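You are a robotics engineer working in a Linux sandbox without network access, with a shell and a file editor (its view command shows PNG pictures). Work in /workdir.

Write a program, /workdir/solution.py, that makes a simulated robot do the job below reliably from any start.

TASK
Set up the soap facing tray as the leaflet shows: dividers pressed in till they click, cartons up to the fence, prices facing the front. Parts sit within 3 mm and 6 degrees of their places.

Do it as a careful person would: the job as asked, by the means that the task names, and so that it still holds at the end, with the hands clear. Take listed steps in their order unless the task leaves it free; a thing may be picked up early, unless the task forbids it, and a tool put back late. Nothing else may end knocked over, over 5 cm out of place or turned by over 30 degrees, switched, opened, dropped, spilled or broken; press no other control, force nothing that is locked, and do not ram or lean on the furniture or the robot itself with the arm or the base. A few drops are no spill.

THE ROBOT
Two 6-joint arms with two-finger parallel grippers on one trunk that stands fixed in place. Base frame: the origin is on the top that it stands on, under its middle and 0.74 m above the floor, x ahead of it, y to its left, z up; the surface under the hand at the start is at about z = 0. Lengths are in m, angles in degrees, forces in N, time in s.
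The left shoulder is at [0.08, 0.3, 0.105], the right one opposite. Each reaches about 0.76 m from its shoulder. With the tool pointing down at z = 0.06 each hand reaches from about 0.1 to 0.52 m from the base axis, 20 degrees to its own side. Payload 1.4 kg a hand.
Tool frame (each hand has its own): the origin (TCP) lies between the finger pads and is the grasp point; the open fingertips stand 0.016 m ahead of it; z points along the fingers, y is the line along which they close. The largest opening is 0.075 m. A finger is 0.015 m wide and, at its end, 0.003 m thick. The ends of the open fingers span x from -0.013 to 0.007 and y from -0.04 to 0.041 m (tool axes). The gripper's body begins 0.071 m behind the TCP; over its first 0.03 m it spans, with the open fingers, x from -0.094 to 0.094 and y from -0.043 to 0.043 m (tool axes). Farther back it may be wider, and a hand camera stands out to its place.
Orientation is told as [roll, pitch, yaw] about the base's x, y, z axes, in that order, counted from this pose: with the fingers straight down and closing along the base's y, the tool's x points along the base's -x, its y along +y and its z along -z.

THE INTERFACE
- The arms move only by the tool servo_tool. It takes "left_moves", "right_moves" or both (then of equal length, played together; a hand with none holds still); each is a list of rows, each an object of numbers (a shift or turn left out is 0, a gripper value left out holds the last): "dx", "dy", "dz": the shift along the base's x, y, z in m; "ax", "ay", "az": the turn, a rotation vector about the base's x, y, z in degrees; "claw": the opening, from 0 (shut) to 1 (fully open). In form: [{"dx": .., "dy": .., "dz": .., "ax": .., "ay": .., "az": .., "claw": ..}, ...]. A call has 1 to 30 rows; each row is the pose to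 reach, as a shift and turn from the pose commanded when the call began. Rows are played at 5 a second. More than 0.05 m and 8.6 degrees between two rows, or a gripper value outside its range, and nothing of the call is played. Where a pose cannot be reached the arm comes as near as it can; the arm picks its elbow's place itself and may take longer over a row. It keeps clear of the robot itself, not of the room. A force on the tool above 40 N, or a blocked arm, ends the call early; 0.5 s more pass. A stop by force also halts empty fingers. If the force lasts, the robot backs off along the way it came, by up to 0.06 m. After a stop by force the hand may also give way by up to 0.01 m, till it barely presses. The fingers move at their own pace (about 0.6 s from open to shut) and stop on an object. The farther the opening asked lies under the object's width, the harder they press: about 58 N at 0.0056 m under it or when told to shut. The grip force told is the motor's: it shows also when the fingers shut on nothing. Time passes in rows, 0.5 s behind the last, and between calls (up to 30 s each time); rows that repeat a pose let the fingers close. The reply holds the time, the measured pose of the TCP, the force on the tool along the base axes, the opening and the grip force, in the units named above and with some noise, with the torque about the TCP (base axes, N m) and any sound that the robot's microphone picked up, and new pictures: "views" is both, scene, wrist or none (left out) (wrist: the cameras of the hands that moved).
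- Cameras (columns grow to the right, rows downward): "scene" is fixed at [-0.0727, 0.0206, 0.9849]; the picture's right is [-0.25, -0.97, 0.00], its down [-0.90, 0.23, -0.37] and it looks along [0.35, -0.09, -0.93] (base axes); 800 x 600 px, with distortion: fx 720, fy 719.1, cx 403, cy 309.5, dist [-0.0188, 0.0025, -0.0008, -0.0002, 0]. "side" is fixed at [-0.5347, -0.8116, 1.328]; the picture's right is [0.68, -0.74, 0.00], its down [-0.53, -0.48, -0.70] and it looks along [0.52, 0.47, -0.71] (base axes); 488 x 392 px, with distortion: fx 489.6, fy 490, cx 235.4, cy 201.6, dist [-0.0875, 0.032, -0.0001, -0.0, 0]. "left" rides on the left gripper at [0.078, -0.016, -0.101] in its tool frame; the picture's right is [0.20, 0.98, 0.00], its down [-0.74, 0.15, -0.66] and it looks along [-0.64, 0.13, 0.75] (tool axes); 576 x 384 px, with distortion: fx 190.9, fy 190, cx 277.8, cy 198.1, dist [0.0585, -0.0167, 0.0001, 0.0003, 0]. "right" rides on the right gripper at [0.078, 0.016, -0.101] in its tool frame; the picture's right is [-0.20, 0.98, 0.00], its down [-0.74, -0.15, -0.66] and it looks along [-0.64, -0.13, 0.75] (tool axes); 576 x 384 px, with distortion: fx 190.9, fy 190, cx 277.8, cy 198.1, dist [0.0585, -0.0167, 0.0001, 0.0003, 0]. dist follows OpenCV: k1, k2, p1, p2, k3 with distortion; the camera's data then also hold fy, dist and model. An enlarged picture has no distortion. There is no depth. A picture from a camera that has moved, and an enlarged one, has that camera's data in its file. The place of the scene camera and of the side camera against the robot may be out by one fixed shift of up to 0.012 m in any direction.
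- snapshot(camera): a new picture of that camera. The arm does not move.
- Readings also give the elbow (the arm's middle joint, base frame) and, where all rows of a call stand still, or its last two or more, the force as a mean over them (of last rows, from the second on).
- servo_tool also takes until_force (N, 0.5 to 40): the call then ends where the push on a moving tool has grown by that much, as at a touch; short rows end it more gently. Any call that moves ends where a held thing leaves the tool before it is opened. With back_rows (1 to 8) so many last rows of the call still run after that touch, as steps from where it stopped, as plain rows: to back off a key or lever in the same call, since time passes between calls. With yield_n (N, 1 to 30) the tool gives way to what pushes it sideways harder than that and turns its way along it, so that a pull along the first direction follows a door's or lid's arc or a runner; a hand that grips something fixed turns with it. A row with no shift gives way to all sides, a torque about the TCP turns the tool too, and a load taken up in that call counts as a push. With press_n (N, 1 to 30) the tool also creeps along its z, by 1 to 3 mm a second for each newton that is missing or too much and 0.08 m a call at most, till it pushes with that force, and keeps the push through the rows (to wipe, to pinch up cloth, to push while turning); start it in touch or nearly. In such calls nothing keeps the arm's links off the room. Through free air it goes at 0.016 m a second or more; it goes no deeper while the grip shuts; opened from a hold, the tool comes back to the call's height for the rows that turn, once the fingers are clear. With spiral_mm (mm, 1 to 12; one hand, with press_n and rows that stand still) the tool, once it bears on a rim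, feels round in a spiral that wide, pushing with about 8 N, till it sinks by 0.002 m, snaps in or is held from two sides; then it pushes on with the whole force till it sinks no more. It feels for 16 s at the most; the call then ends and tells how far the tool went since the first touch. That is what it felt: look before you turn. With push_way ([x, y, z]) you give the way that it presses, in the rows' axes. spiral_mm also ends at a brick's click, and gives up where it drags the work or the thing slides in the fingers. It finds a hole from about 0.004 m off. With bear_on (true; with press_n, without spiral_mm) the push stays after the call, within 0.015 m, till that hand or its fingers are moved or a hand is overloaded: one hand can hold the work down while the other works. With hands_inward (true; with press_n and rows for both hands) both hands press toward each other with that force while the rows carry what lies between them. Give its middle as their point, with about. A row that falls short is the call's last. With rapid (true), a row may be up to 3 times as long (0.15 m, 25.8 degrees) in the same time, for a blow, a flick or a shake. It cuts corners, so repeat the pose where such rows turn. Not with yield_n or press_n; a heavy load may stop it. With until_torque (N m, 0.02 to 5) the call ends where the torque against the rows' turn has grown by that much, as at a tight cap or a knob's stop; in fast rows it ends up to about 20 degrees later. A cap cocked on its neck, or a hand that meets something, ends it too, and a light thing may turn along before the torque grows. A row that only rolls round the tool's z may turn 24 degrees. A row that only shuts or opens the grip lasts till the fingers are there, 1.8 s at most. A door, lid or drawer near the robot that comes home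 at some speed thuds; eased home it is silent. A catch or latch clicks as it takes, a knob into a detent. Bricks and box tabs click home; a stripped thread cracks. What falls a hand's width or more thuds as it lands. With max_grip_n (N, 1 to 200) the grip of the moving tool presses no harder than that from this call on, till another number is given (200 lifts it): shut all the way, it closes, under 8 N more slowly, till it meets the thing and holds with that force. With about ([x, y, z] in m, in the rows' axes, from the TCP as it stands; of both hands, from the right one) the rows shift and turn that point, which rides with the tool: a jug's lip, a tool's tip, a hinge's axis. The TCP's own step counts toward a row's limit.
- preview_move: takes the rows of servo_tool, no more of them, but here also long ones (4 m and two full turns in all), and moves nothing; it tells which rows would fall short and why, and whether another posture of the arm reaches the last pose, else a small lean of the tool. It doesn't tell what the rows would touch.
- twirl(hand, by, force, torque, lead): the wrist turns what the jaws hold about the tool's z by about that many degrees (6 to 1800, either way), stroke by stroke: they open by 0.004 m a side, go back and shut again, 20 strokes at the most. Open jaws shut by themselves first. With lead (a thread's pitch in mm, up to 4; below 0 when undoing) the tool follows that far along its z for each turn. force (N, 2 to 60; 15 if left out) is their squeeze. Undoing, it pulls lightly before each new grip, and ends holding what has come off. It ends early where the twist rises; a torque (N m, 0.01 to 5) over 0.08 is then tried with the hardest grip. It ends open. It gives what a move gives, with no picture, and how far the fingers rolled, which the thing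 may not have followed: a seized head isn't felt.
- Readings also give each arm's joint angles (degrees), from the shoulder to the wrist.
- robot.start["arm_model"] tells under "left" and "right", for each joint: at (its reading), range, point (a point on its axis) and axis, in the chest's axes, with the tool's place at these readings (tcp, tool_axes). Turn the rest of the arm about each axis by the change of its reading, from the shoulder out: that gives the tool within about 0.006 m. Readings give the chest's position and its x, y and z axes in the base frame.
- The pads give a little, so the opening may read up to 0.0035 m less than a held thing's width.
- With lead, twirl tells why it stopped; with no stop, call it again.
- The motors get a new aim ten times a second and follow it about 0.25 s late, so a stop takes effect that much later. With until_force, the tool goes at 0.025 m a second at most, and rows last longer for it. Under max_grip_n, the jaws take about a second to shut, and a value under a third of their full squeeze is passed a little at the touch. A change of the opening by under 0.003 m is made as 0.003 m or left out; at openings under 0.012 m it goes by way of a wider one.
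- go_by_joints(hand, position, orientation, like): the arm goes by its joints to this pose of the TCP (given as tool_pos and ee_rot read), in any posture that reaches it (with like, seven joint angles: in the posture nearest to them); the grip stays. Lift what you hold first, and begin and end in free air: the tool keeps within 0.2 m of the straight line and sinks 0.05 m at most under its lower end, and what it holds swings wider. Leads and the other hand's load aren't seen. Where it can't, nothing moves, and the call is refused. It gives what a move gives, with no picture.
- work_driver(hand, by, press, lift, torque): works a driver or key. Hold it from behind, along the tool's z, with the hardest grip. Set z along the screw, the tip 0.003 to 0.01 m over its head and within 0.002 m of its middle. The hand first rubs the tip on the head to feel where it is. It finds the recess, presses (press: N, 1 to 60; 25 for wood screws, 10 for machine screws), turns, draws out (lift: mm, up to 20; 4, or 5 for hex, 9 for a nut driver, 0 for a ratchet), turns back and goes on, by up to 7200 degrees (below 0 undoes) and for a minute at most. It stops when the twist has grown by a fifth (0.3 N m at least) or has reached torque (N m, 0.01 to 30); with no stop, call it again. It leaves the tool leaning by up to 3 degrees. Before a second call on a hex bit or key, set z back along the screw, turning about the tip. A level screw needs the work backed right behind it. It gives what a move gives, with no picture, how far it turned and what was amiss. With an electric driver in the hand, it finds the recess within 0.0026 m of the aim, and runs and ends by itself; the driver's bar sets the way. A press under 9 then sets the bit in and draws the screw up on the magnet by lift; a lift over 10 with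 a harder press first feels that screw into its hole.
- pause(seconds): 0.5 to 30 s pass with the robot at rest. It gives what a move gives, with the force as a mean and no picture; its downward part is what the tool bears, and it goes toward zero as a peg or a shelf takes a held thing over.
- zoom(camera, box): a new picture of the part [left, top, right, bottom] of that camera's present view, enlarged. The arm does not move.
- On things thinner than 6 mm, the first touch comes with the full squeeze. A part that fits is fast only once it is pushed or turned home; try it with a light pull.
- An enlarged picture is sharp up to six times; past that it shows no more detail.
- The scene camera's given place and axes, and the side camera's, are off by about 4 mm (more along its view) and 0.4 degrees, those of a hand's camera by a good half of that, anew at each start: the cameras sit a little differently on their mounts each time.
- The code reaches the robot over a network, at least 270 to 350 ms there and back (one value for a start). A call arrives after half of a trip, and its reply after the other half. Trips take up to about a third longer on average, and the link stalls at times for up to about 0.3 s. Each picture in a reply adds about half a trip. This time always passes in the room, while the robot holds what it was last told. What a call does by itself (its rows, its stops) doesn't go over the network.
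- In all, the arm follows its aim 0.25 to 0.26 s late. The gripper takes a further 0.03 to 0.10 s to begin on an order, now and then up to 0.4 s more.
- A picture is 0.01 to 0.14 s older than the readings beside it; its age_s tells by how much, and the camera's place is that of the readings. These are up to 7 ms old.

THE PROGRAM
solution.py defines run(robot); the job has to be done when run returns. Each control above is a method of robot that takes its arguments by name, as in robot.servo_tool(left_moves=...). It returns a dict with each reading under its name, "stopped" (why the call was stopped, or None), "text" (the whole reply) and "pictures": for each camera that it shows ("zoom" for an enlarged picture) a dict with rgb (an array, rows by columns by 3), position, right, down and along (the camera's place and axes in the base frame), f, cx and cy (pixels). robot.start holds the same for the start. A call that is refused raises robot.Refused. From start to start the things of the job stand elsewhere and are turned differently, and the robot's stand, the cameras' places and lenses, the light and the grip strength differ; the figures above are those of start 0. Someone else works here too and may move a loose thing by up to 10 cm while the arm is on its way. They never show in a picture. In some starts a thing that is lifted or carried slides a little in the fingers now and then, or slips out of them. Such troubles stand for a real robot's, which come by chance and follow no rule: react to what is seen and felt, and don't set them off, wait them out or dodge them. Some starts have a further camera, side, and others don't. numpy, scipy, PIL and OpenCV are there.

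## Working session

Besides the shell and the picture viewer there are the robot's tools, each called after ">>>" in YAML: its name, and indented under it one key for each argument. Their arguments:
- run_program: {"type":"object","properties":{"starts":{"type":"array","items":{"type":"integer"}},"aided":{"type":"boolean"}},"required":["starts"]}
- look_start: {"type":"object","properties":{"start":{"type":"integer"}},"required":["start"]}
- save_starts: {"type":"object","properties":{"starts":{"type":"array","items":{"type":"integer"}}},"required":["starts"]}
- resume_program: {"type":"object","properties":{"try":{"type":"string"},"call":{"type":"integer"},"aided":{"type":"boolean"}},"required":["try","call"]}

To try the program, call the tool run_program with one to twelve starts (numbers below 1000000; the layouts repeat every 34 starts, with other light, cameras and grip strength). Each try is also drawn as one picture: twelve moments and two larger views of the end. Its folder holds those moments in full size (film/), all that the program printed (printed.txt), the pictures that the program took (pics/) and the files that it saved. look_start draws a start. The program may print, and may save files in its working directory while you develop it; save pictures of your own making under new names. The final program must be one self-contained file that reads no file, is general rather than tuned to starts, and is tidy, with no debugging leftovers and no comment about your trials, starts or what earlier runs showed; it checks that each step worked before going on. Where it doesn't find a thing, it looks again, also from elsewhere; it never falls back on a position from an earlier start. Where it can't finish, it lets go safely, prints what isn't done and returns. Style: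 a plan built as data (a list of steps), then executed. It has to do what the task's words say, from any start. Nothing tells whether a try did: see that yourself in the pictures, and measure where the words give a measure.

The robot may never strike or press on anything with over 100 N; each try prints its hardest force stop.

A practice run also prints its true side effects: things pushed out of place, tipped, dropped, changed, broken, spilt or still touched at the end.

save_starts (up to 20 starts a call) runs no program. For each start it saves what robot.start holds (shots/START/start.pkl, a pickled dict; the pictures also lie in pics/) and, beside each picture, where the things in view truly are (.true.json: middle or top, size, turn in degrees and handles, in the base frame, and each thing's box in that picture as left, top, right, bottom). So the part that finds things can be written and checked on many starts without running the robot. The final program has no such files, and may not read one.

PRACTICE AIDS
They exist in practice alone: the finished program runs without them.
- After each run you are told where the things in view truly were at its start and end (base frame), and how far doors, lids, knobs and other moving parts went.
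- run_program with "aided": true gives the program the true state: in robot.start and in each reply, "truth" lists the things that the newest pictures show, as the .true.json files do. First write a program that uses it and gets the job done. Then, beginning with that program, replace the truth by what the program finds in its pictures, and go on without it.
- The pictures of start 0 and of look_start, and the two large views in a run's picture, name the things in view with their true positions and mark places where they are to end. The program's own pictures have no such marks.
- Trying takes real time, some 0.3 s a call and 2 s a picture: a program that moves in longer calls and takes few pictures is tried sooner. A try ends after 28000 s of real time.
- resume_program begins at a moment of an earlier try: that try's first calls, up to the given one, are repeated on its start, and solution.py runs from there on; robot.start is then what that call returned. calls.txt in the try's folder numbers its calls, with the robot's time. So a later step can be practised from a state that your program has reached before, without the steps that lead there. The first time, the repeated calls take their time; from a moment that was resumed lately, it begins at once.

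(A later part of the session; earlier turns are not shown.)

```bash
cd /workdir; cat src/j_job0.py src/l_skill.py
```

```text
# ---------------------------------------------------------------- the plan

# The leaflet's steps in their order. Each lists its parts, with the place of each one's middle on the tray (mm).
PLAN = [
    [("divider", (x, 3.4, 33)) for x in SOCKETS],
    [("sled", (x, -21, 37)) for x in LANES.values()],
    [("fence", (0, FENCE_Y, 27.5))],
    [(f"{paint} ticket", (x, FENCE_Y, 40)) for paint, x in LANES.items()],
    [(f"{paint} carton", (x, -28, 50)) for paint, x in LANES.items()],
    [(f"{paint} carton", (x, 3.4, 50)) for paint, x in LANES.items()]]

# ---------------------------------------------------------------- handling parts

# For each kind: the grip (N); the heights over its seat (m) at which it meets its guides and at which it is surely
# between them; how closely it is aimed (m); and along which of its own axes its seat does not hold it.
Handling = namedtuple("Handling", "grip entry inside aim loose")
HANDLING = {"divider": Handling(200, 0.0141, 0.0092, 0.0005, (0, 0, 0)), "fence": Handling(200, 0.017, 0.0125, 0.0006, (0, 0, 0)),
            "ticket": Handling(40, 0.0153, 0.0108, 0.0005, (1, 0, 0)), "sled": Handling(200, 0.004, 0.0025, 0.0003, (0, 1, 0)),
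            "carton": Handling(22, 0.0, 0.003, 0.0007, (1, 1, 0))}
# Where to aim on one try after another, in steps of twice the aim's tolerance.
SEARCH = [(0, 0), (0, 0), (1, 1), (-1, -1), (1, -1), (-1, 1), (2, 0), (-2, 0), (0, 2), (0, -2)]
# A carton comes down in the middle of the room that its lane has: how far behind its place, and how high over it (m).
LANE_DESCENT = [(0.01, 0.062), (0.007, 0.034), (0.006, 0.008)]
PINCH = np.array([[x, y, z] for x, z in ((0, 14), (-12, -10), (12, -10)) for y in (-15, 15)]) * MM


def box_corners(shape):
    return np.array([[x, y, z] for x in (shape.lo[0], shape.hi[0]) for y in (shape.lo[1], shape.hi[1]) for z in (shape.lo[2], shape.hi[2])])


def resting_doubt(part, by):
    """The covariance of a part's shifts and turns where it rests. A plate in a slot can also lean."""
    if part.astray:
        return np.diag(np.square(ASTRAY_DOUBT * by / (4 * MM)))
    cover = np.diag(np.square([by, by, 0.3 * MM, 0.2 * DEG, 0.2 * DEG, by / 0.045]))
    if part.kind in ("divider", "fence"):
        length = part.pose[:3, np.argmax(part.shape.hi)]
        cover[3:, 3:] += np.outer(length, length) * (1.5 * DEG) ** 2
    return cover


def levelled(pose, seat, loose=(1, 1, 0)):
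    """The pose as level as a seat, and off it only along the seat's loose axes."""
    d = gap(UPRIGHT, inv(seat) @ pose)
    return seat @ moved(UPRIGHT, np.r_[d[:3] * loose, 0, 0, d[5] * loose[0] * loose[1]])


def strays(part, seat):
    """How far a part is off its seat in the ways that the seat leaves to it. A degree counts as half a millimetre."""
    d = gap(UPRIGHT, inv(seat) @ part.pose)
    return max(norm(d[:3] * HANDLING[part.kind].loose), abs(d[5]) / DEG * 0.5 * MM)


def off_guides(kind, pose, seat):
    """How far a part seems to be off its seat, on the level, in the ways that the seat holds it."""
    return norm((inv(seat) @ pose)[:2, 3] * np.subtract(1, HANDLING[kind].loose[:2]))


class Hands(Rig):
    """Takes parts, hands them over and puts them in. Grasps stay in `tried` unless they have worked."""

    def __init__(self, robot):
        super().__init__(robot)
        self.tried = []

    def close_on(self, leg):
        arm, part, arm.leg = leg.arm, leg.part, leg
        arm.set_fingers(0.0, max_grip_n=HANDLING[part.kind].grip)
        trace('closed', arm.opening, leg.width)  #DBG
        if not leg.width - 0.0035 < arm.opening < leg.width + 0.003:
            self.world.suspects.add(part)
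            raise Trouble(f"the {arm.side} fingers did not close on the {part.name}")
        off = gap(np.eye(4), inv(part.pose @ leg.tool) @ arm.pose)
        arm.load, arm.unsure, part.astray = part, part.astray or self.other(arm).unsure and self.other(arm).load is part, False
        arm.grip = arm.first_grip = inv(leg.tool @ moved(np.eye(4), off * (1, 0, 1, 0, 1, 0)))

    def let_go(self, arm, pose):
        """Opens the fingers and draws them off the part, which comes to rest at this pose."""
        arm.load.pose, arm.load = pose, None
        arm.set_fingers(opened(arm.leg.width, Planner.RELEASE), max_grip_n=200)
        arm.line(moved(arm.pose, Z * (arm.leg.depth + 0.014)), free=False)

    def leave(self, arm, pose):
        """Lets go of a part that is to be taken again, and looks where it has come to rest."""
        part = arm.load
        arm.relax()
        self.let_go(arm, moved(pose, gap(pose, arm.pose @ arm.grip) * (1, 1, 0, 0, 0, 1)))
        self.must_see(arm, part, resting_doubt(part, 1.2 * MM))

    def make_out(self, arm, part):
        """Looks at a part from high above. One that has gone astray is first made out anew."""
        thought = part.pose
        if part.astray and not self.look(arm, part, resting_doubt(part, 1.3 * part.doubt), zoom=3):
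            self.world.forget(part)
            self.search_below(arm)
            raise Trouble(f"the {part.name} does not lie as it seemed to")
        if part.astray:
            lies_flat = Relief([t for t in self.world.things if t is not part]).settle(part, arm.pose[:3, 3])
            part.astray, part.doubt = not lies_flat or part.lead < 0.15, 2 * MM
        self.confirm(arm, part, thought)

    def confirm(self, arm, part, thought):
        """Looks at a part that is to be taken. One that lies otherwise than was thought needs a new plan."""
        self.must_see(arm, part, resting_doubt(part, 1.25 * part.doubt))
        trace('made out', part.astray, round(part.lead, 2), np.round(gap(thought, part.pose) * 1000, 1)) if part.lead > 0.02 else 0  #DBG
        if norm(gap(thought, part.pose)[3:]) > 12 * DEG:
            raise Trouble(f"the {part.name} lies another way than it seemed to")

    def take(self, leg):
        """Grasps a part where it rests, and lifts it unless it is only to be shifted."""
        arm, part = leg.arm, leg.part
        hover = max(leg.rise_in, leg.depth + 0.01)
        self.tried.append((arm, part.kind, part.pose @ leg.tool))
        self.park(self.other(arm))
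        self.come_over(arm, moved(part.pose @ leg.tool, Z * hover), opened(leg.width, leg.gap))
        self.make_out(arm, part)
        self.come_down(arm, moved(part.pose @ leg.tool, Z * hover))
        self.confirm(arm, part, part.pose)
        tool = part.pose @ leg.tool
        arm.line(moved(tool, Z * (leg.depth + 0.004)))
        arm.trim(moved(tool, Z * (leg.depth + 0.004)), PINCH, np.tile((1, 1, 0.3), (len(PINCH), 1)), 0.0012)
        arm.line(tool, free=False)
        arm.trim(tool, PINCH, np.ones_like(PINCH), 0.0015, most=2, free=False)
        trace('at grasp', np.round(gap(arm.pose, tool) * 1000, 1))  #DBG
        if norm(gap(arm.pose, tool)[:3]) > 0.0045:
            raise Trouble(f"something keeps the {arm.side} fingers from the {part.name}")
        if leg.depth < 0.005:
            arm.drop(0.003)
        self.close_on(leg)
        if not leg.in_place:
            arm.line(moved(arm.pose, Z * leg.rise_in), free=False)
        self.tried.pop()

    def hand_over(self, giving, taking):
        """Passes the part from one hand to the other in the air."""
        giver, taker, part = giving.arm, taking.arm, giving.part
        self.travel(giver, giver.joints(giving.to @ inv(giver.grip))[0])
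        self.must_see(giver)
        self.tried.append((taker, part.kind, taking.to @ taking.tool))
        self.travel(taker, taker.joints(part.pose @ taking.tool @ shift(0, 0, -0.05))[0], opened(taking.width, 0.007))
        for back in (taking.depth + 0.008, 0):
            self.look_across(taker, giver)
            taker.line(part.pose @ taking.tool @ shift(0, 0, -back))
            taker.trim(part.pose @ taking.tool @ shift(0, 0, -back), PINCH, np.ones_like(PINCH), 0.001)
        self.close_on(taking)
        giver.load = None
        giver.set_fingers(opened(giving.width, 0.006), max_grip_n=200)
        giver.line(giver.pose @ shift(0, 0, -0.05))
        self.must_see(taker)
        self.tried.pop()

    def look_across(self, taker, giver):
        """Lets one hand's camera find the part that the other holds."""
        self.bodies()
        part, cover = giver.load, giver.offset.expect(giver.q)
        giver.load = None
        try:
            self.must_see(taker, part, cover + np.diag(self.GRIP_DOUBT ** 2))
            giver.offset.learn(part.pose @ inv(giver.grip), cover / 2)
            giver.grip = inv(giver.pose) @ part.pose
        finally:
            giver.load = part

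    def square(self, arm, tool, enough):
        """Trims the hand towards a pose, with most care for the tilt of its load. Tells whether that took much of a move."""
        middle, began = apply(tool, arm.grip[:3, 3]), arm.q
        keys = apply(inv(tool), middle + 0.06 * np.array([X, -X, Y, -Y]))
        arm.trim(tool, keys, np.tile((0.6, 0.6, 1), (4, 1)), enough, 4)
        return norm(arm.q - began) > 0.6 * DEG

    def aim(self, arm, pose, enough):
        """Trims the hand until a drop will bring the lower corners of its load to their places at this pose."""
        corners = box_corners(arm.load.shape)
        corners = corners[corners @ pose[2, :3] < 0]
        keys = np.vstack([corners, corners.mean(0), corners.mean(0) + 0.04 * pose[2, :3]])
        weights = np.array([(1, 1, 0)] * 4 + [(0, 0, 3), (0.25, 0.25, 0)])
        return arm.trim(pose @ inv(arm.grip), apply(arm.grip, keys), weights, enough, 8, drop=True)

    def height(self, arm, seat):
        """How high the load is over a seat."""
        return (arm.pose @ arm.grip)[2, 3] - seat[2, 3]

    def enter(self, arm, seat, holder):
        """Gets the load between its guides. Where it lands on their rim, it is lifted and aimed anew."""
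        rule = HANDLING[arm.load.kind]
        for count, aside in enumerate(SEARCH):
            mark = moved(seat @ shift(*np.multiply(aside, 2 * rule.aim), 0), Z * max(rule.entry - 0.001, 0))
            for enough in (0.0012, 0.002):
                self.must_see(arm, holder)
                if not self.square(arm, arm.over(mark @ inv(arm.grip), 0.007), enough):
                    break
            left = self.aim(arm, mark, rule.aim)
            arm.drop(self.height(arm, seat) - min(rule.inside, rule.entry) + 0.0035)
            trace('dropped', count, round(left * 1000, 2), np.round(gap(seat, arm.pose @ arm.grip) * 1000, 1), arm.force)  #DBG
            if self.height(arm, seat) > rule.entry + 0.007:
                break
            if self.height(arm, seat) > rule.inside:
                arm.push(7 if rule.entry > 0.01 else 3)
                if rule.entry > 0.01 and self.height(arm, seat) < rule.inside - 0.002:
                    return
                arm.relax()
                trace('pushed', np.round(gap(seat, arm.pose @ arm.grip) * 1000, 1), arm.force)  #DBG
            if self.height(arm, seat) < rule.inside:
                return
            arm.drop(self.height(arm, mark) - 0.007)
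        raise Trouble(f"the {arm.load.name} does not go between its guides")

    def stand_in_lane(self, arm, seat):
        """Sets a carton on its place. It would tip rather than slide, so one that is off is lifted and set down anew."""
        for _ in range(2):
            if self.height(arm, seat) < 0.004:
                arm.drop(self.height(arm, seat) - 0.007)
            self.enter(arm, seat, self.tray)
            if strays(Thing(arm.load.name, arm.pose @ arm.grip), seat) < 1.4 * MM:
                return

    def lower(self, arm, seat):
        """Takes the load down between deep guides until it rests."""
        if self.height(arm, seat) > 0.005:
            arm.line(arm.over(seat @ inv(arm.grip), 0.003), free=False)
        if any(HANDLING[arm.load.kind].loose):
            self.aim(arm, seat, 0.0008)
        arm.drop(self.height(arm, seat) + 0.0035)
        trace('down', np.round(gap(seat, arm.pose @ arm.grip) * 1000, 1), arm.force)  #DBG
        if self.height(arm, seat) > 0.006 or off_guides(arm.load.kind, arm.pose @ arm.grip, seat) > 0.004:
            raise Trouble(f"the {arm.load.name} sticks in its guides")

    def slide(self, arm, seat):
        """Shifts the load to its place, in the ways that its seat leaves to it."""
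        part, pose = arm.load, arm.pose @ arm.grip
        goal = moved(pose, np.r_[gap(levelled(pose, seat, HANDLING[part.kind].loose), seat)[:3], gap(pose, seat)[3:] * (part.kind == "carton")])
        corners = box_corners(part.shape)
        corners = corners[corners @ seat[2, :3] < 0]
        if strays(Thing(part.name, pose), seat) > 0.9 * MM:
            arm.trim(goal @ inv(arm.grip), apply(arm.grip, corners), np.tile((1, 1, 0.45), (4, 1)), 0.0008, 5, free=False)
        trace('slid', np.round(gap(UPRIGHT, inv(seat) @ pose) * 1000, 1), np.round(gap(UPRIGHT, inv(seat) @ arm.pose @ arm.grip) * 1000, 1))  #DBG

    def press(self, arm):
        """Pushes the load down harder and harder until it clicks, each time with less of the torque that was felt."""
        rest, lever, torque = arm.aim, arm.pose[:3, :3] @ arm.grip[:3, 3], np.zeros(3)
        for force in (16, 19, 21, 23, 25, 27):
            if not self.clicked:
                arm.push(force, torque - cross(lever, Z * force), rest)
                felt = (arm.torque - cross(lever, arm.force)) * (1, 1, 0)
                trace('press', force, np.round(torque, 2), arm.force, np.round(felt, 2), np.round(arm.pose[:3, 3] * 1000, 1))  #DBG
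                torque = np.clip(torque + 0.7 * felt, -0.8, 0.8)

    def bring_over(self, leg):
        """Carries the load to just above its guides; gives its seat."""
        arm, holder, local = leg.arm, leg.holder, inv(leg.holder.pose) @ leg.to
        way = LANE_DESCENT if leg.part.kind == "carton" else [(0, HANDLING[leg.part.kind].entry + 0.007)]

        def tool(behind, height):
            return holder.pose @ shift(0, behind, height) @ local @ inv(arm.grip)

        high = way[0][0], leg.rise_out + 0.004
        self.park(self.other(arm))
        self.come_over(arm, tool(*high))
        self.must_see(arm, holder, None if holder is self.tray else resting_doubt(holder, 1.5 * MM))
        self.come_down(arm, tool(*high))
        if len(way) > 1:
            self.square(arm, tool(*high), 0.0015)
        for spot in [spot for spot in way[:-1] if spot[1] < high[1]] + way[-1:]:
            arm.line(tool(*spot), 0.006)
            miss = gap(tool(*spot) @ arm.grip, arm.pose @ arm.grip)
            trace('descent', spot, np.round(miss * 1000, 1), arm.force)  #DBG
            if miss[2] > 0.006 or norm(miss[:2]) > 0.008:
                raise Trouble(f"something is in the way of the {leg.part.name}")
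        return holder.pose @ local

    def put_in(self, leg):
        """Brings the load down into its seat and lets go. A divider is pressed in if that is its last place."""
        arm, part, rule = leg.arm, leg.part, HANDLING[leg.part.kind]
        self.tried.append((arm, part.kind, leg.to @ leg.tool))
        seat = leg.to if leg.in_place else self.bring_over(leg)
        self.clicked = False
        if part.kind == "carton":
            self.stand_in_lane(arm, seat)
        elif not leg.in_place:
            self.enter(arm, seat, leg.holder)
            if rule.entry > 0.01:
                self.lower(arm, seat)
        if not leg.is_last:
            self.leave(arm, seat)
        else:
            if part.kind == "divider":
                self.press(arm)
                self.world.fast += [inv(self.tray.pose) @ seat] * self.clicked
            arm.relax()
            if any(rule.loose):
                self.slide(arm, seat)
            self.let_go(arm, levelled(arm.pose @ arm.grip, seat, rule.loose))
            trace('RESULT', part.name, self.clicked, np.round(gap(UPRIGHT, inv(seat) @ part.pose) * 1000, 1))  #DBG
            if part.kind == "divider" and not self.clicked:
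                raise Trouble("the divider has not clicked")
        self.tried.pop()

    def put_down(self, leg):
        """Sets the load down on a free spot of the table."""
        arm, hover = leg.arm, moved(leg.to, Z * leg.rise_out)
        self.tried.append((arm, leg.part.kind, leg.to @ leg.tool))
        self.come_over(arm, hover @ inv(arm.grip))
        self.look(arm)
        self.come_down(arm, hover @ inv(arm.grip))
        self.look(arm)
        arm.line(arm.over(leg.to @ inv(arm.grip), 0.005))
        arm.drop(self.height(arm, leg.to) + 0.004)
        self.leave(arm, leg.to)
        self.tried.pop()

    def go(self, legs):
        """Moves a part along a route."""
        if not legs[0].arm.load:
            self.take(legs[0])
        if len(legs) > 1:
            self.hand_over(*legs)
        (self.put_in if legs[-1].holder else self.put_down)(legs[-1])

    def withdraw(self):
        """From wherever they are, and with what they still hold, takes both hands out of the way."""
        for arm in sorted(self.arms, key=lambda arm: arm.load is not None):
            if not arm.in_step:
                arm.relax()
            if arm.has_lost:
                print(f"The {arm.load.name} has slipped out of the {arm.side} hand.")
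                self.world.forget(arm.load)
                arm.load = None
            if arm.shut and not arm.load:
                arm.set_fingers(opened(max(arm.opening, arm.leg.width), 0.005), max_grip_n=200)
            if not arm.parked:
                self.back_off(arm)
                self.park(arm)
```

```bash
cd /workdir; cat src/m_job.py; cat dev/t_label.py
```

```text
# ---------------------------------------------------------------- the job

class Job(Hands):
    """Works through a plan. Whether a step is done is judged anew from what the cameras show after every move."""

    TRIES, REFITS, TOLERANCE = 12, 3, 3 * MM

    def __init__(self, robot):
        super().__init__(robot)
        self.steps, self.done, self.tries, self.refits = [], {}, Counter(), Counter()

    def seat(self, step):
        return self.tray.pose @ shift(*np.array(step[1]) * MM)

    def occupant(self, step):
        """The part that stands at the step's place, well or badly."""
        near = [t for t in self.world.named(step[0]) if norm(t.place[:2] - self.seat(step)[:2, 3]) < 0.015]
        return near[0] if near else None

    def misfit(self, step):
        """How far the step's part is off its place; infinite if it is not in its seat."""
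        part = self.occupant(step) if self.world.named("tray") else None
        if part is None or part.astray or any(arm.load is part for arm in self.arms):
            return np.inf
        if part.kind == "divider" and self.world.is_fast(part):
            return 0.0
        seats = [self.seat(step) @ T for T in [UPRIGHT] + ALIKE[part.kind]]
        off = min((strays(part, seat) for seat in seats if is_near(part.pose, seat)), default=np.inf)
        return max(off, 0.01) if part.kind == "divider" else off

    def is_done(self, step):
        """A part has to come well within its tolerance; after that it is left alone unless it gets near the limit."""
        self.done[step] = self.misfit(step) < self.TOLERANCE - (0.5 if self.done.get(step) else 1.2) * MM
        return self.done[step]

    def check_seating(self, step):
        """A part that has just been put in, but does not show where its guides would hold it, must be sitting on them."""
        part = self.occupant(step) if self.misfit(step) < np.inf and not self.done.get(step) else None
        if part and not self.world.is_fast(part) and off_guides(part.kind, part.pose, self.seat(step)) > 2.6 * MM:
            trace('ON GUIDES', part.name, off_guides(part.kind, part.pose, self.seat(step)))  #DBG
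            part.astray, part.doubt = True, 3 * MM

    def next_step(self):
        """The first step that is not done, leaving out those whose part is in its seat and cannot be bettered."""
        return next((step for step in self.steps if not self.is_done(step)
                     and (self.misfit(step) == np.inf or self.refits[step] < self.REFITS)), None)

    def route(self, step):
        """The legs that bring the step nearer to being done. What has fallen on the tray goes first."""
        self.look_for("tray")
        placed = [self.occupant(other) for other in self.steps if other != step and self.misfit(other) < 0.01]
        self.look_for(step[0], 1 + sum(part.name == step[0] for part in placed))
        loose = [t for t in self.world.things if t.kind in HOLDS and t not in placed]
        held = [arm.load for arm in self.arms if arm.load]
        fallen = [t for t in self.world.seated() if t.astray and t in loose]
        parts = held or fallen + [t for t in loose if t.name == step[0] and self.occupant(step) in (None, t) and t not in fallen]
        planners = [Planner(self.arms, self.world.things, self.clutter, self.tried, part, self.seat(step), eager) for part in parts for eager in (False, True)]
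        for planner in sorted(planners, key=lambda p: (p.part not in fallen, p.eager, p.eager or p.direct[0], norm(p.part.place - self.seat(step)[:3, 3]))):
            price, legs = planner.route(loose) if planner.part.name == step[0] else planner.put_away()
            if legs:
                trace('route', round(price, 1), legs[0].part.name, np.round(legs[0].part.place, 3), [(leg.arm.side, np.round(leg.tool[:3, 1:], 2).T.tolist()) for leg in legs], 'last' if legs[-1].is_last else np.round(legs[-1].to[:3, 3], 3), 'in place' * legs[0].in_place, 'EAGER' * planner.eager)  #DBG
                return legs
        self.world.suspects.update(parts)
        raise Trouble(f"no hand can bring the {step[0]} to its place")

    def regroup(self):
        """Clears the view and looks at the table."""
        for _ in range(3):
            try:
                self.withdraw()
                return self.survey()
            except Trouble as trouble:
                trace('TROUBLE', trouble)  #DBG
                print(f"While drawing back: {trouble}.")
        raise Trouble("the hands cannot get clear")

    def farthest_first(self, stage):
        """Of parts that are alike, the one with the longest way goes first: it has the choice, and empty slots to rest in."""
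        parts = self.world.named(stage[0][0])
        if not parts or any(step[0] != stage[0][0] for step in stage):
            return stage
        return sorted(stage, key=lambda step: -sum(norm(t.place - self.seat(step)[:3, 3]) for t in parts))

    def work_through(self, plan):
        self.regroup()
        for stage in plan:
            self.steps += self.farthest_first(stage)
            while step := self.next_step():
                self.tries[step] += 1
                self.refits[step] += self.misfit(step) < np.inf
                trace('=====', step, self.tries[step], round(_tm.time() - _T0))  #DBG
                save_state(self)  #DBG
                if self.tries[step] > self.TRIES:
                    raise Trouble(f"the {step[0]} cannot be brought to its place")
                try:
                    self.go(self.route(step))
                except Trouble as trouble:
                    trace('TROUBLE', trouble)  #DBG
                    print(f"At the {step[0]}: {trouble}.")
                self.regroup()
                self.check_seating(step)

    def finish(self):
        """Sets down whatever is still held, and takes the hands clear."""
        for _ in range(3):
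            try:
                self.withdraw()
                for part in [arm.load for arm in self.arms if arm.load]:
                    legs = Planner(self.arms, self.world.things, self.clutter, self.tried, part, part.pose).put_away()[1]
                    if legs:
                        self.go(legs)
                        self.withdraw()
                return
            except Trouble as trouble:
                print(f"While finishing: {trouble}.")


def run(robot):
    job = Job(robot)
    try:
        job.begin()
        job.work_through(PLAN)
    except Trouble as trouble:
        print(f"Giving up: {trouble}.")
    job.finish()
    for step in (step for stage in PLAN for step in stage if job.misfit(step) > Job.TOLERANCE):
        print(f"Not done: the {step[0]} at {step[1]} mm on the tray.")
from fake import *
def busy(view, around, ticket):
    towards = unit(view.pose[:3, 3] - ticket.place) @ ticket.pose[:3, 1]
    if abs(towards) < 0.25: return None
    spots = np.mgrid[-15:15.1:1.5, :1, -7:7.1:1].transpose(1,2,3,0)[:,0] * MM + 5.3 * MM * np.sign(towards) * Y
    uv = view.project(apply(ticket.pose, spots))[0]
    seen = (cast(view, [ticket] + around, uv.reshape(-1, 2))[1] == 0).reshape(uv.shape[:2]) & view.inside(uv)
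    if seen.mean()<.3: return None
    t = tone(view.colours(uv)); both=seen[1:]&seen[:-1]
    d=np.abs(np.diff(t[...,0],axis=0))[both]
    lo=t[:,:7,0][seen[:,:7]].mean()-t[:,8:,0][seen[:,8:]].mean() if min(seen[:,:7].mean(),seen[:,8:].mean())>.5 else np.nan
    return towards, d.mean(), np.percentile(d,70), norm(uv[1,0]-uv[0,0])/1.5, norm(uv[0,1]-uv[0,0]), seen.mean(), lo, uv
out=[]; ims={0:[],1:[]}
for run in sys.argv[1:]:
    for f in sorted(glob.glob(f'/workdir/runs/{run}/cases/*.pkl')):
        call=int(os.path.basename(f)[:-4])
        if not os.path.exists(f'/workdir/runs/{run}/cases/{call}.truth') or call<330: continue
        J=offline(run,call,'cases',robot=Replay); arm=J.arms[J.S['arm']]
        T=[t for t in J.world.things if t.kind=='ticket' and not t.astray and norm(t.place-arm.pose[:3,3])<.2]
        if not T: continue
        try: v=View(picture_of(run,call))
        except ValueError: continue
        v.pose=arm.locate(v); B=J.bodies()
        for t in T:
            around=[u for u in J.world.things if u is not t]+B
            if not v.inside(v.project(t.place)[0]): continue
            fit=Fit([v],around+[t],[t],[Freedom([t],shift(*t.place),[2*MM]*3+[2*DEG]*3)],6)
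            r=busy(v,around,t)
            if r and fit.share(t)>.4:
                out.append((*r[:-1],call)); c=r[-1].mean((0,1)).astype(int); im=cv2.copyMakeBorder(v.rgb[...,::-1],70,70,70,70,0)[max(c[1],0):c[1]+140,max(c[0],0):c[0]+140].copy()
                if im.shape==(140,140,3): cv2.putText(im,f'{r[2]:.2f} {r[0]:.1f}',(2,14),0,.5,(0,0,255),2); ims[int(r[0]>0)].append((r[2],im))
pickle.dump((out,ims),open(f'/tmp/label_{sys.argv[1]}.pkl','wb'))
```

```bash
cd /workdir; cat src/k_rig.py; cat src/b_models.py
```

```text
# ---------------------------------------------------------------- seeing and getting about

class Rig:
    """The two arms and the cameras, with what they know of the table."""

    GRIP_DOUBT = np.array([1.1 * MM, 0.4 * MM, 0.9 * MM, 0.4 * DEG, 0.9 * DEG, 0.4 * DEG])
    SLIP_DOUBT = np.array([4 * MM, 0.3 * MM, 4 * MM, 0.3 * DEG, 6 * DEG, 0.3 * DEG])

    def __init__(self, robot):
        self.robot, self.world, self.clutter, self.clicked = robot, World(), Clutter(), False
        self.visits = Counter()
        self.arms = [Arm(self.call, robot.start, side) for side in ("left", "right")]
        self.scene = Camera(self.call, "scene", robot.start["pictures"]["scene"], lambda view: self.eye.pose)
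        self.eye = Thing("eye", self.scene.whole.given, FIXTURES[0].shape)

    def call(self, name, **arguments):
        try:
            reply = getattr(self.robot, name)(**arguments)
        except self.robot.Refused as refusal:
            raise Trouble(f"{name} was refused: {refusal}") from refusal
        logcall(name, arguments, reply)  #DBG
        self.clicked |= any(sound in reply["text"].partition("heard:")[2] for sound in ("snap", "click"))
        for arm in self.arms:
            arm.read(reply)
        return reply

    @property
    def tray(self):
        return self.world.named("tray")[0]

    def other(self, arm):
        return self.arms[arm is self.arms[0]]

    def bodies(self):
        """The robot's own parts as things. Loads are brought to where their hands are."""
        for arm in self.arms:
            if arm.load:
                arm.load.pose = arm.pose @ arm.grip
        return [thing for arm in self.arms for thing in arm.body()]

    # -- moving

    def mover(self, arm, opening=None):
        self.bodies()
        things = [t for t in self.world.things if t is not arm.load] + self.other(arm).body()
        return Mover(arm, things, max(arm.opening, opening or 0), arm.load, arm.grip)

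    def swing(self, arm, q, opening=None):
        if np.abs(q - arm.q).max() > 1.5 * DEG or opening is not None:
            arm.follow(np.linspace(arm.q, q, 12), opening=opening)

    def rise(self, arm):
        """Takes the hand up to where it can travel."""
        q = self.mover(arm).raised(arm.q)
        if q is None:
            raise Trouble(f"the {arm.side} hand finds no way up")
        self.swing(arm, q)
        if not arm.in_step:
            arm.jump(q)

    def back_off(self, arm):
        """Takes a hand straight out of a tight place: upwards or, if it is empty, along its fingers."""
        mover, options = self.mover(arm), []
        for way in [Z] + [-arm.pose[:3, 2]] * (arm.load is None):
            poses = np.array([moved(arm.pose, way * d) for d in np.arange(0, 0.091, 0.01)])
            q, margin = arm.joints(poses)
            room = mover.room(q[:1 + np.cumprod(margin[1:] > -DEG).sum()])
            last = min([*np.flatnonzero(room > 0.008), len(room) - 1])
            options.append((room[:last + 1].min() + min(room[last], 0.008) + 0.001 * way[2], last, poses[last]))
        _, last, pose = max(options, key=lambda option: option[0])
        if last:
            arm.line(pose, free=False)

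    def travel(self, arm, q, opening=None):
        """Goes up and across to a high posture."""
        self.rise(arm)
        for posture in self.mover(arm, opening).way(arm.q, q):
            self.swing(arm, posture, opening)

    def come_over(self, arm, T, opening=None):
        """Travels to high above a pose."""
        q, margin = arm.joints(T)
        q = self.mover(arm, opening).raised(q) if margin > 0 else None
        if q is None:
            raise Trouble(f"the {arm.side} hand cannot come over its goal")
        self.travel(arm, q, opening)

    def come_down(self, arm, T):
        q, margin = arm.joints(T)
        if margin < -DEG or not self.mover(arm).is_clear(arm.q, q, spare=4 * MM):
            raise Trouble(f"the {arm.side} hand has no free way down")
        self.swing(arm, q)

    def rest_posture(self, arm):
        """Out of the scene camera's way; but a load stays over the table."""
        foot, swing = arm.chain.points[0] * (1, 1, 0), (30 if arm.load else 105) * DEG * arm.sign
        return arm.chain.solve(shift(*foot) @ turn(Z, swing) @ frame(rot(-30 * DEG * Y) @ TOOL_DOWN, (0.25, 0, 0.25)))

    def park(self, arm):
        if not arm.parked:
            self.travel(arm, self.rest_posture(arm))
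            arm.parked = True

    # -- the hand cameras

    def look(self, arm, target=None, doubt=None, zoom=2.2):
        """Learns from a hand picture where the hand and its load are; and the target, if its place has a doubt.

        Tells whether the picture shows the load and the target."""
        save_case(self, arm, target, doubt, zoom)  #DBG
        cover, grip = arm.offset.expect(arm.q), arm.grip
        self.bodies()
        held, targets = [arm.load] * bool(arm.load), [target] * bool(target)
        spots = corners_of(held + targets)
        near = np.linalg.norm(spots - arm.pose[:3, 3], axis=1)
        spots = spots[near < near.min() + 0.11]
        view = arm.camera.close_up(np.vstack([spots + d for d in (-0.008, 0.008)]), zoom, anew=True)
        arm.grip = arm.first_grip
        hand = self.bodies()[2 * self.arms.index(arm)]
        things = self.world.things + [hand] + self.other(arm).body()
        marks = [t for t in self.world.things if t not in (*held, target, self.other(arm).load) and t.name != "leaflet"
                 and view.inside(view.project(t.corners)[0]).mean() > (0.1 if t.name == "tray" else 0.3)]
        marks = sorted(marks, key=lambda t: (t.name != "tray", norm(t.place - hand.place)))[:4]
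        freedoms = [flat_freedom([t], t.doubt, t.doubt / norm(t.shape.hi[:2]), 0.3 * MM) for t in marks if t.name != "tray"]
        freedoms += [Freedom(targets, shift(*target.place), doubt)] if doubt is not None else []
        freedoms += [Freedom(held, hand.pose, self.SLIP_DOUBT if arm.unsure else self.GRIP_DOUBT)] if held else []
        freedoms += [Freedom([view, hand] + held, shift(*hand.place), cover)]
        fit = Fit([view], things, marks + targets + held, freedoms, tries=10)
        shares = [best_fit(view, [t for t in things if t is not target], target, ASTRAY_DOUBT) if t.astray else fit.share(t) for t in targets]
        shares += [self.check_grip(arm, view, things, hand, fit.share(t)) for t in held]
        loglook(self, arm, view, things, fit, min(shares) > 0.4)  #DBG
        if min(shares) <= 0.4:
            fit.undo()
            arm.grip = grip
            return False
        for t in marks:
            t.pose = fit.before.get(t, t.pose)
        if doubt is not None:
            target.doubt = min(target.doubt, 0.8 * MM)
        arm.offset.learn(hand.pose, fit.doubt(freedoms[-1]))
        if held:
            arm.grip = inv(hand.pose) @ arm.load.pose
        return True

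    def check_grip(self, arm, view, things, hand, share):
        """Takes a new grip for true if the load has clearly slid in the fingers. Gives the share of its edges that show."""
        for wider in (1, 3):
            fit = Fit([view], things, [arm.load], [Freedom([arm.load], hand.pose, wider * self.SLIP_DOUBT)], tries=12 * wider)
            trace('   slip?', round(share, 2), round(fit.share(arm.load), 2), np.round(fit.freedoms[0].change * (1e3, 1e3, 1e3, 57, 57, 57), 1))  #DBG
            if fit.share(arm.load) > max(share + 0.15, 0.55) and wider * norm(fit.freedoms[0].value) > 0.4:
                trace('SLID')  #DBG
                arm.first_grip = inv(hand.pose) @ arm.load.pose
                return fit.share(arm.load)
            fit.undo()
            if share > 0.5:
                break
        return share

    def must_see(self, arm, target=None, doubt=None):
        """Looks, and once more with a wider view and wider doubts if it has to."""
        if not (self.look(arm, target, doubt) or self.look(arm, target, None if doubt is None else 10 * doubt, zoom=1.4)):
            self.world.suspects.add(target)
            names = " and the ".join(t.name for t in (arm.load, target) if t)
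            raise Trouble(f"the {arm.side} camera does not show the {names} as expected")

    def fit_mount(self, arm, views):
        """Finds how the camera sits on the hand, from the outline of the open fingers."""
        fingers = Thing("fingers", shift(0, 0, 1), Shape([s for side in SIDES for s in finger_solids(side, arm.opening, 0)]))
        for view in views:
            view.pose = fingers.pose @ arm.given_mount
        fit = Fit(views, [fingers], [fingers], [Freedom(views, views[0].pose, [2 * MM] * 3 + [0.25 * DEG] * 3)], tries=10)
        trace('mount', arm.side, round(fit.share(fingers), 2), np.round(gap(arm.given_mount, inv(fingers.pose) @ views[0].pose) * 1000, 1))  #DBG
        if fit.share(fingers) > 0.3:
            arm.mount = inv(fingers.pose) @ views[0].pose

    # -- the scene camera

    def level(self):
        """Finds the scene camera's height and tilt from the sizes that known things have in its pictures."""
        views = [view for _, _, view in self.scene.kept]
        things = [t for t in self.world.things if t.name != "leaflet"]
        freedoms = [flat_freedom([t], 0.004, 0.01) for t in things]
        tilt = Freedom(views + [self.eye], shift(*self.tray.place), (0, 0, 0.012, 0.5 * DEG, 0.5 * DEG, 0))
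        for _ in range(2):
            Fit(views, self.world.things + self.bodies(), things, freedoms + [tilt], pitch=8, reach=5)
            trace('level', np.round(tilt.change * 1000, 1))  #DBG
            freedoms = [flat_freedom([t], 0.004, 0.01) for t in things]
            tilt = Freedom(views + [self.eye], shift(*self.tray.place), (0, 0, 0.006, 0.3 * DEG, 0.3 * DEG, 0))

    def survey(self):
        """With the arms out of the way: checks the things' places, and searches for those that have none."""
        view, bodies = self.scene.shot(), self.bodies()
        self.world.review(self.scene, view, bodies, [arm.load for arm in self.arms])
        if not self.world.is_complete():
            survey = self.world.search(self.scene, view, bodies)
            self.world.note_backdrop(survey)
            self.clutter = Clutter(survey)

    def lookout(self, arm, place, lean, roll):
        """The posture with the hand high over a place, or as near to it as it can come."""
        out = (place - arm.chain.points[0]) * (1, 1, 0)
        place = place - unit(out) * max(0, norm(out) - 0.4)
        return arm.joints(shift(*place) @ turn(Z, heading(out)) @ turn(Y, -lean * DEG) @ turn(Z, roll * DEG) @ frame(TOOL_DOWN))[0]

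    def search_below(self, arm):
        known = list(self.world.things)
        self.world.search(arm.camera, arm.camera.shot().from_above(), self.bodies())
        for thing in set(self.world.things) - set(known):
            thing.doubt = 5 * MM

    def look_for(self, name, count=1):
        """Goes from lookout to lookout until so many things of this name have been found; to each twice at the most.

        It begins near the thing's last place. The scene camera looks first: it now sees what the parked arm hid."""
        last = next((t.place for t in self.world.forgotten[::-1] if t.name == name), np.array([0.15, 0, 0]))
        while len(self.world.named(name)) < count:
            posts = [(arm, self.lookout(arm, np.array([x, y * arm.sign, 0.2]), 18, roll * arm.sign)) for (x, y, roll), arm in product(LOOKOUTS, self.arms)]
            k = int(np.argmin([self.visits[name, k] + 0.5 * norm(apply(arm.offset.pose(q) @ arm.mount, 0.3 * Z) - last) for k, (arm, q) in enumerate(posts)]))
            if self.visits[name, k] >= 2:
                raise Trouble(f"the {name} is nowhere in sight")
            self.visits[name, k] += 1
            arm, q = posts[k]
            self.park(self.other(arm))
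            self.travel(arm, q, None if arm.load else Arm.FULL)
            self.world.search(self.scene, self.scene.shot(), self.bodies())
            if len(self.world.named(name)) < count:
                self.search_below(arm)

    def begin(self):
        """Clears the view, finds the things, and lets each hand camera find its bearings on the tray."""
        for arm in self.arms:
            arm.jump(arm.chain.solve(moved(arm.pose, (-0.04, 0, 0.09, 0, -25 * DEG, 0))))
            self.fit_mount(arm, [arm.camera.close_up(apply(arm.pose, FINGERTIPS), anew=True)])
            self.swing(arm, self.rest_posture(arm))
            arm.parked = True
        self.survey()
        self.look_for("tray")
        self.level()
        for arm in self.arms:
            self.park(self.other(arm))
            for ahead, aside, height, lean, roll in BEARINGS:
                self.travel(arm, self.lookout(arm, self.tray.place + (ahead, aside * arm.sign, height), lean, roll), Arm.FULL)
                self.look(arm, self.tray, zoom=1.3)


# Where a hand goes to search the table (x, y, roll), and to see the tray (its offsets from the tray, lean, roll).
LOOKOUTS = [(0.35, 0.4, 0), (0.33, 0.15, 0), (0.33, 0.3, 90), (0.33, 0.3, -90), (0.22, 0.1, -100), (0.24, 0.42, 100)]
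BEARINGS = [(-0.06, 0.03, 0.2, 25, 0), (-0.05, 0.07, 0.16, 20, 40), (-0.03, 0, 0.15, 25, -35)]
FINGERTIPS = np.array([[x, y, z] for x, z in ((6, 18), (-50, -32), (8, -32)) for y in (-52, 52)]) * MM

# ---------------------------------------------------------------- the kit (mm)

# Each paint's tone against the table's: on a level face, and on an upright one.
PAINTS = {
    "table": ((0, 0, 0), (0, 0, 0)), "unknown": ((0, 0, 0), (0, 0, 0)), "finger": ((-1.3, -0.05, -0.2), (-1.3, -0.05, -0.2)),
    "plate": ((-0.01, -0.11, -0.26), (-0.6, -0.07, -0.17)), "black": ((-0.32, -0.1, -0.25), (-1.35, -0.09, -0.25)),
    "wood": ((-0.02, 0.1, 0.13), (-0.75, 0.22, 0.43)), "red": ((-0.06, 0.54, 0.15), (-1.0, 0.86, 0.5)),
    "blue": ((-0.12, -0.45, -0.79), (-0.77, -0.43, -0.91)), "white": ((0.41, -0.04, -0.15), (-0.05, 0.0, -0.04)),
    "pink": ((0.31, 0.13, -0.13), (-0.23, 0.31, 0.03)), "green": ((0.18, -0.27, -0.06), (-0.35, -0.26, 0.16)),
    "sheet": ((0, -0.06, -0.2), (0, -0.06, -0.2)),
    "yellow": ((0.25, 0.01, 0.22), (-0.32, 0.12, 0.76)), "label": ((0.41, -0.05, -0.16), (0.0, 0.0, -0.04))}
PAINT_NUMBER = {name: k for k, name in enumerate(PAINTS)}
PAINT_TONE = np.array(list(PAINTS.values()))

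LANES = {"pink": -70, "green": 0, "yellow": 70}
SOCKETS = (-105, -35, 35, 105)
FENCE_Y = -49.4
SIDES = (-1, 1)


def rounded(half, z0, z1, r):
    """The outline of a plate with round upper corners."""
    arc = np.linspace(0, np.pi / 2, 5)
    return [(s * (half - r + r * np.cos(t)), z1 - r + r * np.sin(t)) for s in SIDES for t in arc] + [(-half, z0), (half, z0)]


def cheek(middle, side, top):
    """The section of one wall of a slot, with its lead-in."""
    return [(middle + side * a, z) for a, z in ((2.4, 10), (2.4, top - 2.4), (3.85, top), (6.4, top), (6.4, 10))]


def tray_shape():
    solids = [box(-124.6, 124.6, -61.7, 67.1, 0, 10, "plate"), box(-122.9, 122.9, -67.2, -61.7, 1, 9.6, "red"),
              box(-111.85, 111.85, 51.05, 60.3, 10, 24.1, "black")]
    solids += [box(x + s * 13.75, x + s * 20.65, -43.4, 51.05, 10, 14.05, "black") for x in LANES.values() for s in SIDES]
    for x in SOCKETS:
        solids += [prism(cheek(x, s, 24.1), 1, *span, "black") for s in SIDES for span in ((32.75, 51.05), (-43.9, -27.4))]
        solids.append(box(x - 6.4, x + 6.4, -46.4, -44.2, 10, 22.05, "black"))
    for s in SIDES:
        solids += [prism(cheek(FENCE_Y, t, 31.9), 0, s * 112.45, s * 120.55, "black") for t in SIDES]
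        end_wall = [(s * x, z) for x, z in ((120.55, 10), (120.55, 29.4), (122, 31.9), (124.6, 31.9), (124.6, 10))]
        solids.append(prism(end_wall, 1, FENCE_Y - 6.4, FENCE_Y + 6.4, "black"))
        solids.append(box(s * 112.45, s * 120.55, FENCE_Y - 2.4, FENCE_Y + 2.4, 10, 15, "black"))
    return Shape(solids)


def ticket_shape(paint):
    legs = [prism([(s * y, z) for y, z in ((2.4, 0), (5.2, 0), (5.2, -15.25), (3.9, -15.25), (2.4, -12.5))], 0, -24, 24, paint)
            for s in SIDES]
    return Shape([box(-24, 24, -5.2, 5.2, 0, 15.25, paint), box(-20, 20, -5.4, -5.2, -9.5, 9.5, "label")] + legs)


def carton_shape(paint):
    """A box with a white band and a wave on its broad faces, and a bar code low on its narrow ones."""
    def band(z0, z1, ink):
        return box(-24.9, 24.9, -15.05, 15.05, z0, z1, ink, ink != "unknown")

    return Shape([box(-25, 25, -15, 15, -36, 36, paint), band(-10, 14.4, "label"), band(-21.6, -19, "label"), band(-19, -14, "unknown"),
                  box(-25.05, 25.05, -12.8, 12.8, -21, -17.3, "label"), box(-25.05, 25.05, -14, 14, -34.5, -21, "unknown", False)])


def leaflet_shape():
    """The leaning sheet on its foot, with the coloured blocks of its lowest drawings."""
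    def patch(x0, x1, h0, h1, paint, proud):
        return prism([(h * 0.44 + d, h * 0.9) for h in (h0, h1) for d in (-proud, 2)], 0, x0, x1, paint)

    solids = [prism([(0, 0), (130, 266), (210, 0)], 0, -218, 218, "unknown"), patch(47, 166, 56, 73, "black", 0.5)]
    for k, paint in enumerate(("red", "green", "yellow")):
        solids.append(patch(62 + 33 * k, 84 + 33 * k, 22, 52, paint, 0.5))
        solids.append(patch(-142 + 30 * k, -120 + 30 * k, 50 - 8 * k, 72 - 8 * k, paint, 0.5))
    return Shape(solids)


RACK_SLOTS = (-60, -20, 20, 60)
SHEETS = [Shape([prism([(0, 0), (130, 266), (131, 266), (1, 0)], 0, -218, 218, paint)]) for paint in ("white", "sheet", "plate")]
SHAPES = {
    "tray": tray_shape(), "leaflet": leaflet_shape(),
    "rack": Shape([box(-80, 80, -55, 55, 0, 10, "wood")]
                  + [box(x + s * 3, x + s * 9.5, -43, 43, 10, 24, "wood") for x in RACK_SLOTS for s in SIDES]),
    "stand": Shape([box(-70, 70, -20, 20, 0, 10, "wood")] + [box(-58, 58, s * 3.5, s * 9.8, 10, 18, "wood") for s in SIDES]),
    "rail": Shape([box(-114.6, 114.6, -19.9, 19.9, 0, 10, "wood"), box(-110, 110, -2, 2, 10, 30, "wood")]),
    "divider": Shape([prism(rounded(46, -23, 23, 14), 0, -2, 2, "white")]),
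    "fence": Shape([box(-120, 120, -2, 2, -12.5, 12.5, "red")]),
    "sled": Shape([box(-13, 13, -57, 57, -27, -24, "blue"), box(-13, 13, -57, -54, -24, -16.7, "blue"),
                   box(-13, 13, 52, 57, -24, -19.3, "blue"), prism(rounded(21, -19.3, 27, 7), 1, 52, 57, "blue")]),
    **{f"{paint} ticket": ticket_shape(paint) for paint in LANES},
    **{f"{paint} carton": carton_shape(paint) for paint in LANES}}


def finger_solids(side, opening, bulk):
    """Three slabs, from the tip up. With bulk 1 they enclose the finger, with 0 they follow its outline."""
    levels = ((16, 5.5, -6, 0, 2.85, 3), (-8, 6.3, -24.7 - 5 * bulk, 0.05, 6.2, 7.5),
              (-32, 8, -45.7 - 8 * bulk, 2.3, 14, 17), (-50, 8, -73 - 22 * bulk, 3, 21.6, 32))
    rings = [[(x, side * (opening / 2 / MM + y), z) for x, outer in ((front, 1), (back, 0.8 + 0.2 * bulk))
              for y in (inner, inner + outer * ((thick if bulk else thin) - inner))]
             for z, front, back, inner, thin, thick in levels]
    return [Solid(rings[k] + rings[k + 1], "finger") for k in range(3)]


def body_solids(camera_y, opening):
    """The gripper's body, its wrist, and the camera on its stalk."""
    wide = max(50, opening / 2 / MM + 33)
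    ring = [(-46 + 44 * np.cos(t), 44 * np.sin(t)) for t in np.arange(8) * np.pi / 4]
    stalk = [(x, y + s * 11, z + t * 13) for x, y, z in ((-20, 0, -128), (70, camera_y, -113)) for s in SIDES for t in SIDES]
    return [box(-95, 7, -wide, wide, -90, -52, "unknown", False), prism(ring, 2, -215, -90, "unknown"),
            box(62, 95, camera_y - 17, camera_y + 17, -124, -88, "unknown"), Solid(stalk, "unknown")]


@lru_cache(maxsize=None)
def hand_shape(sign, opening_mm):
    opening = opening_mm * MM
    return Shape([s for side in SIDES for s in finger_solids(side, opening, 1)] + body_solids(-16 * sign, opening))
```

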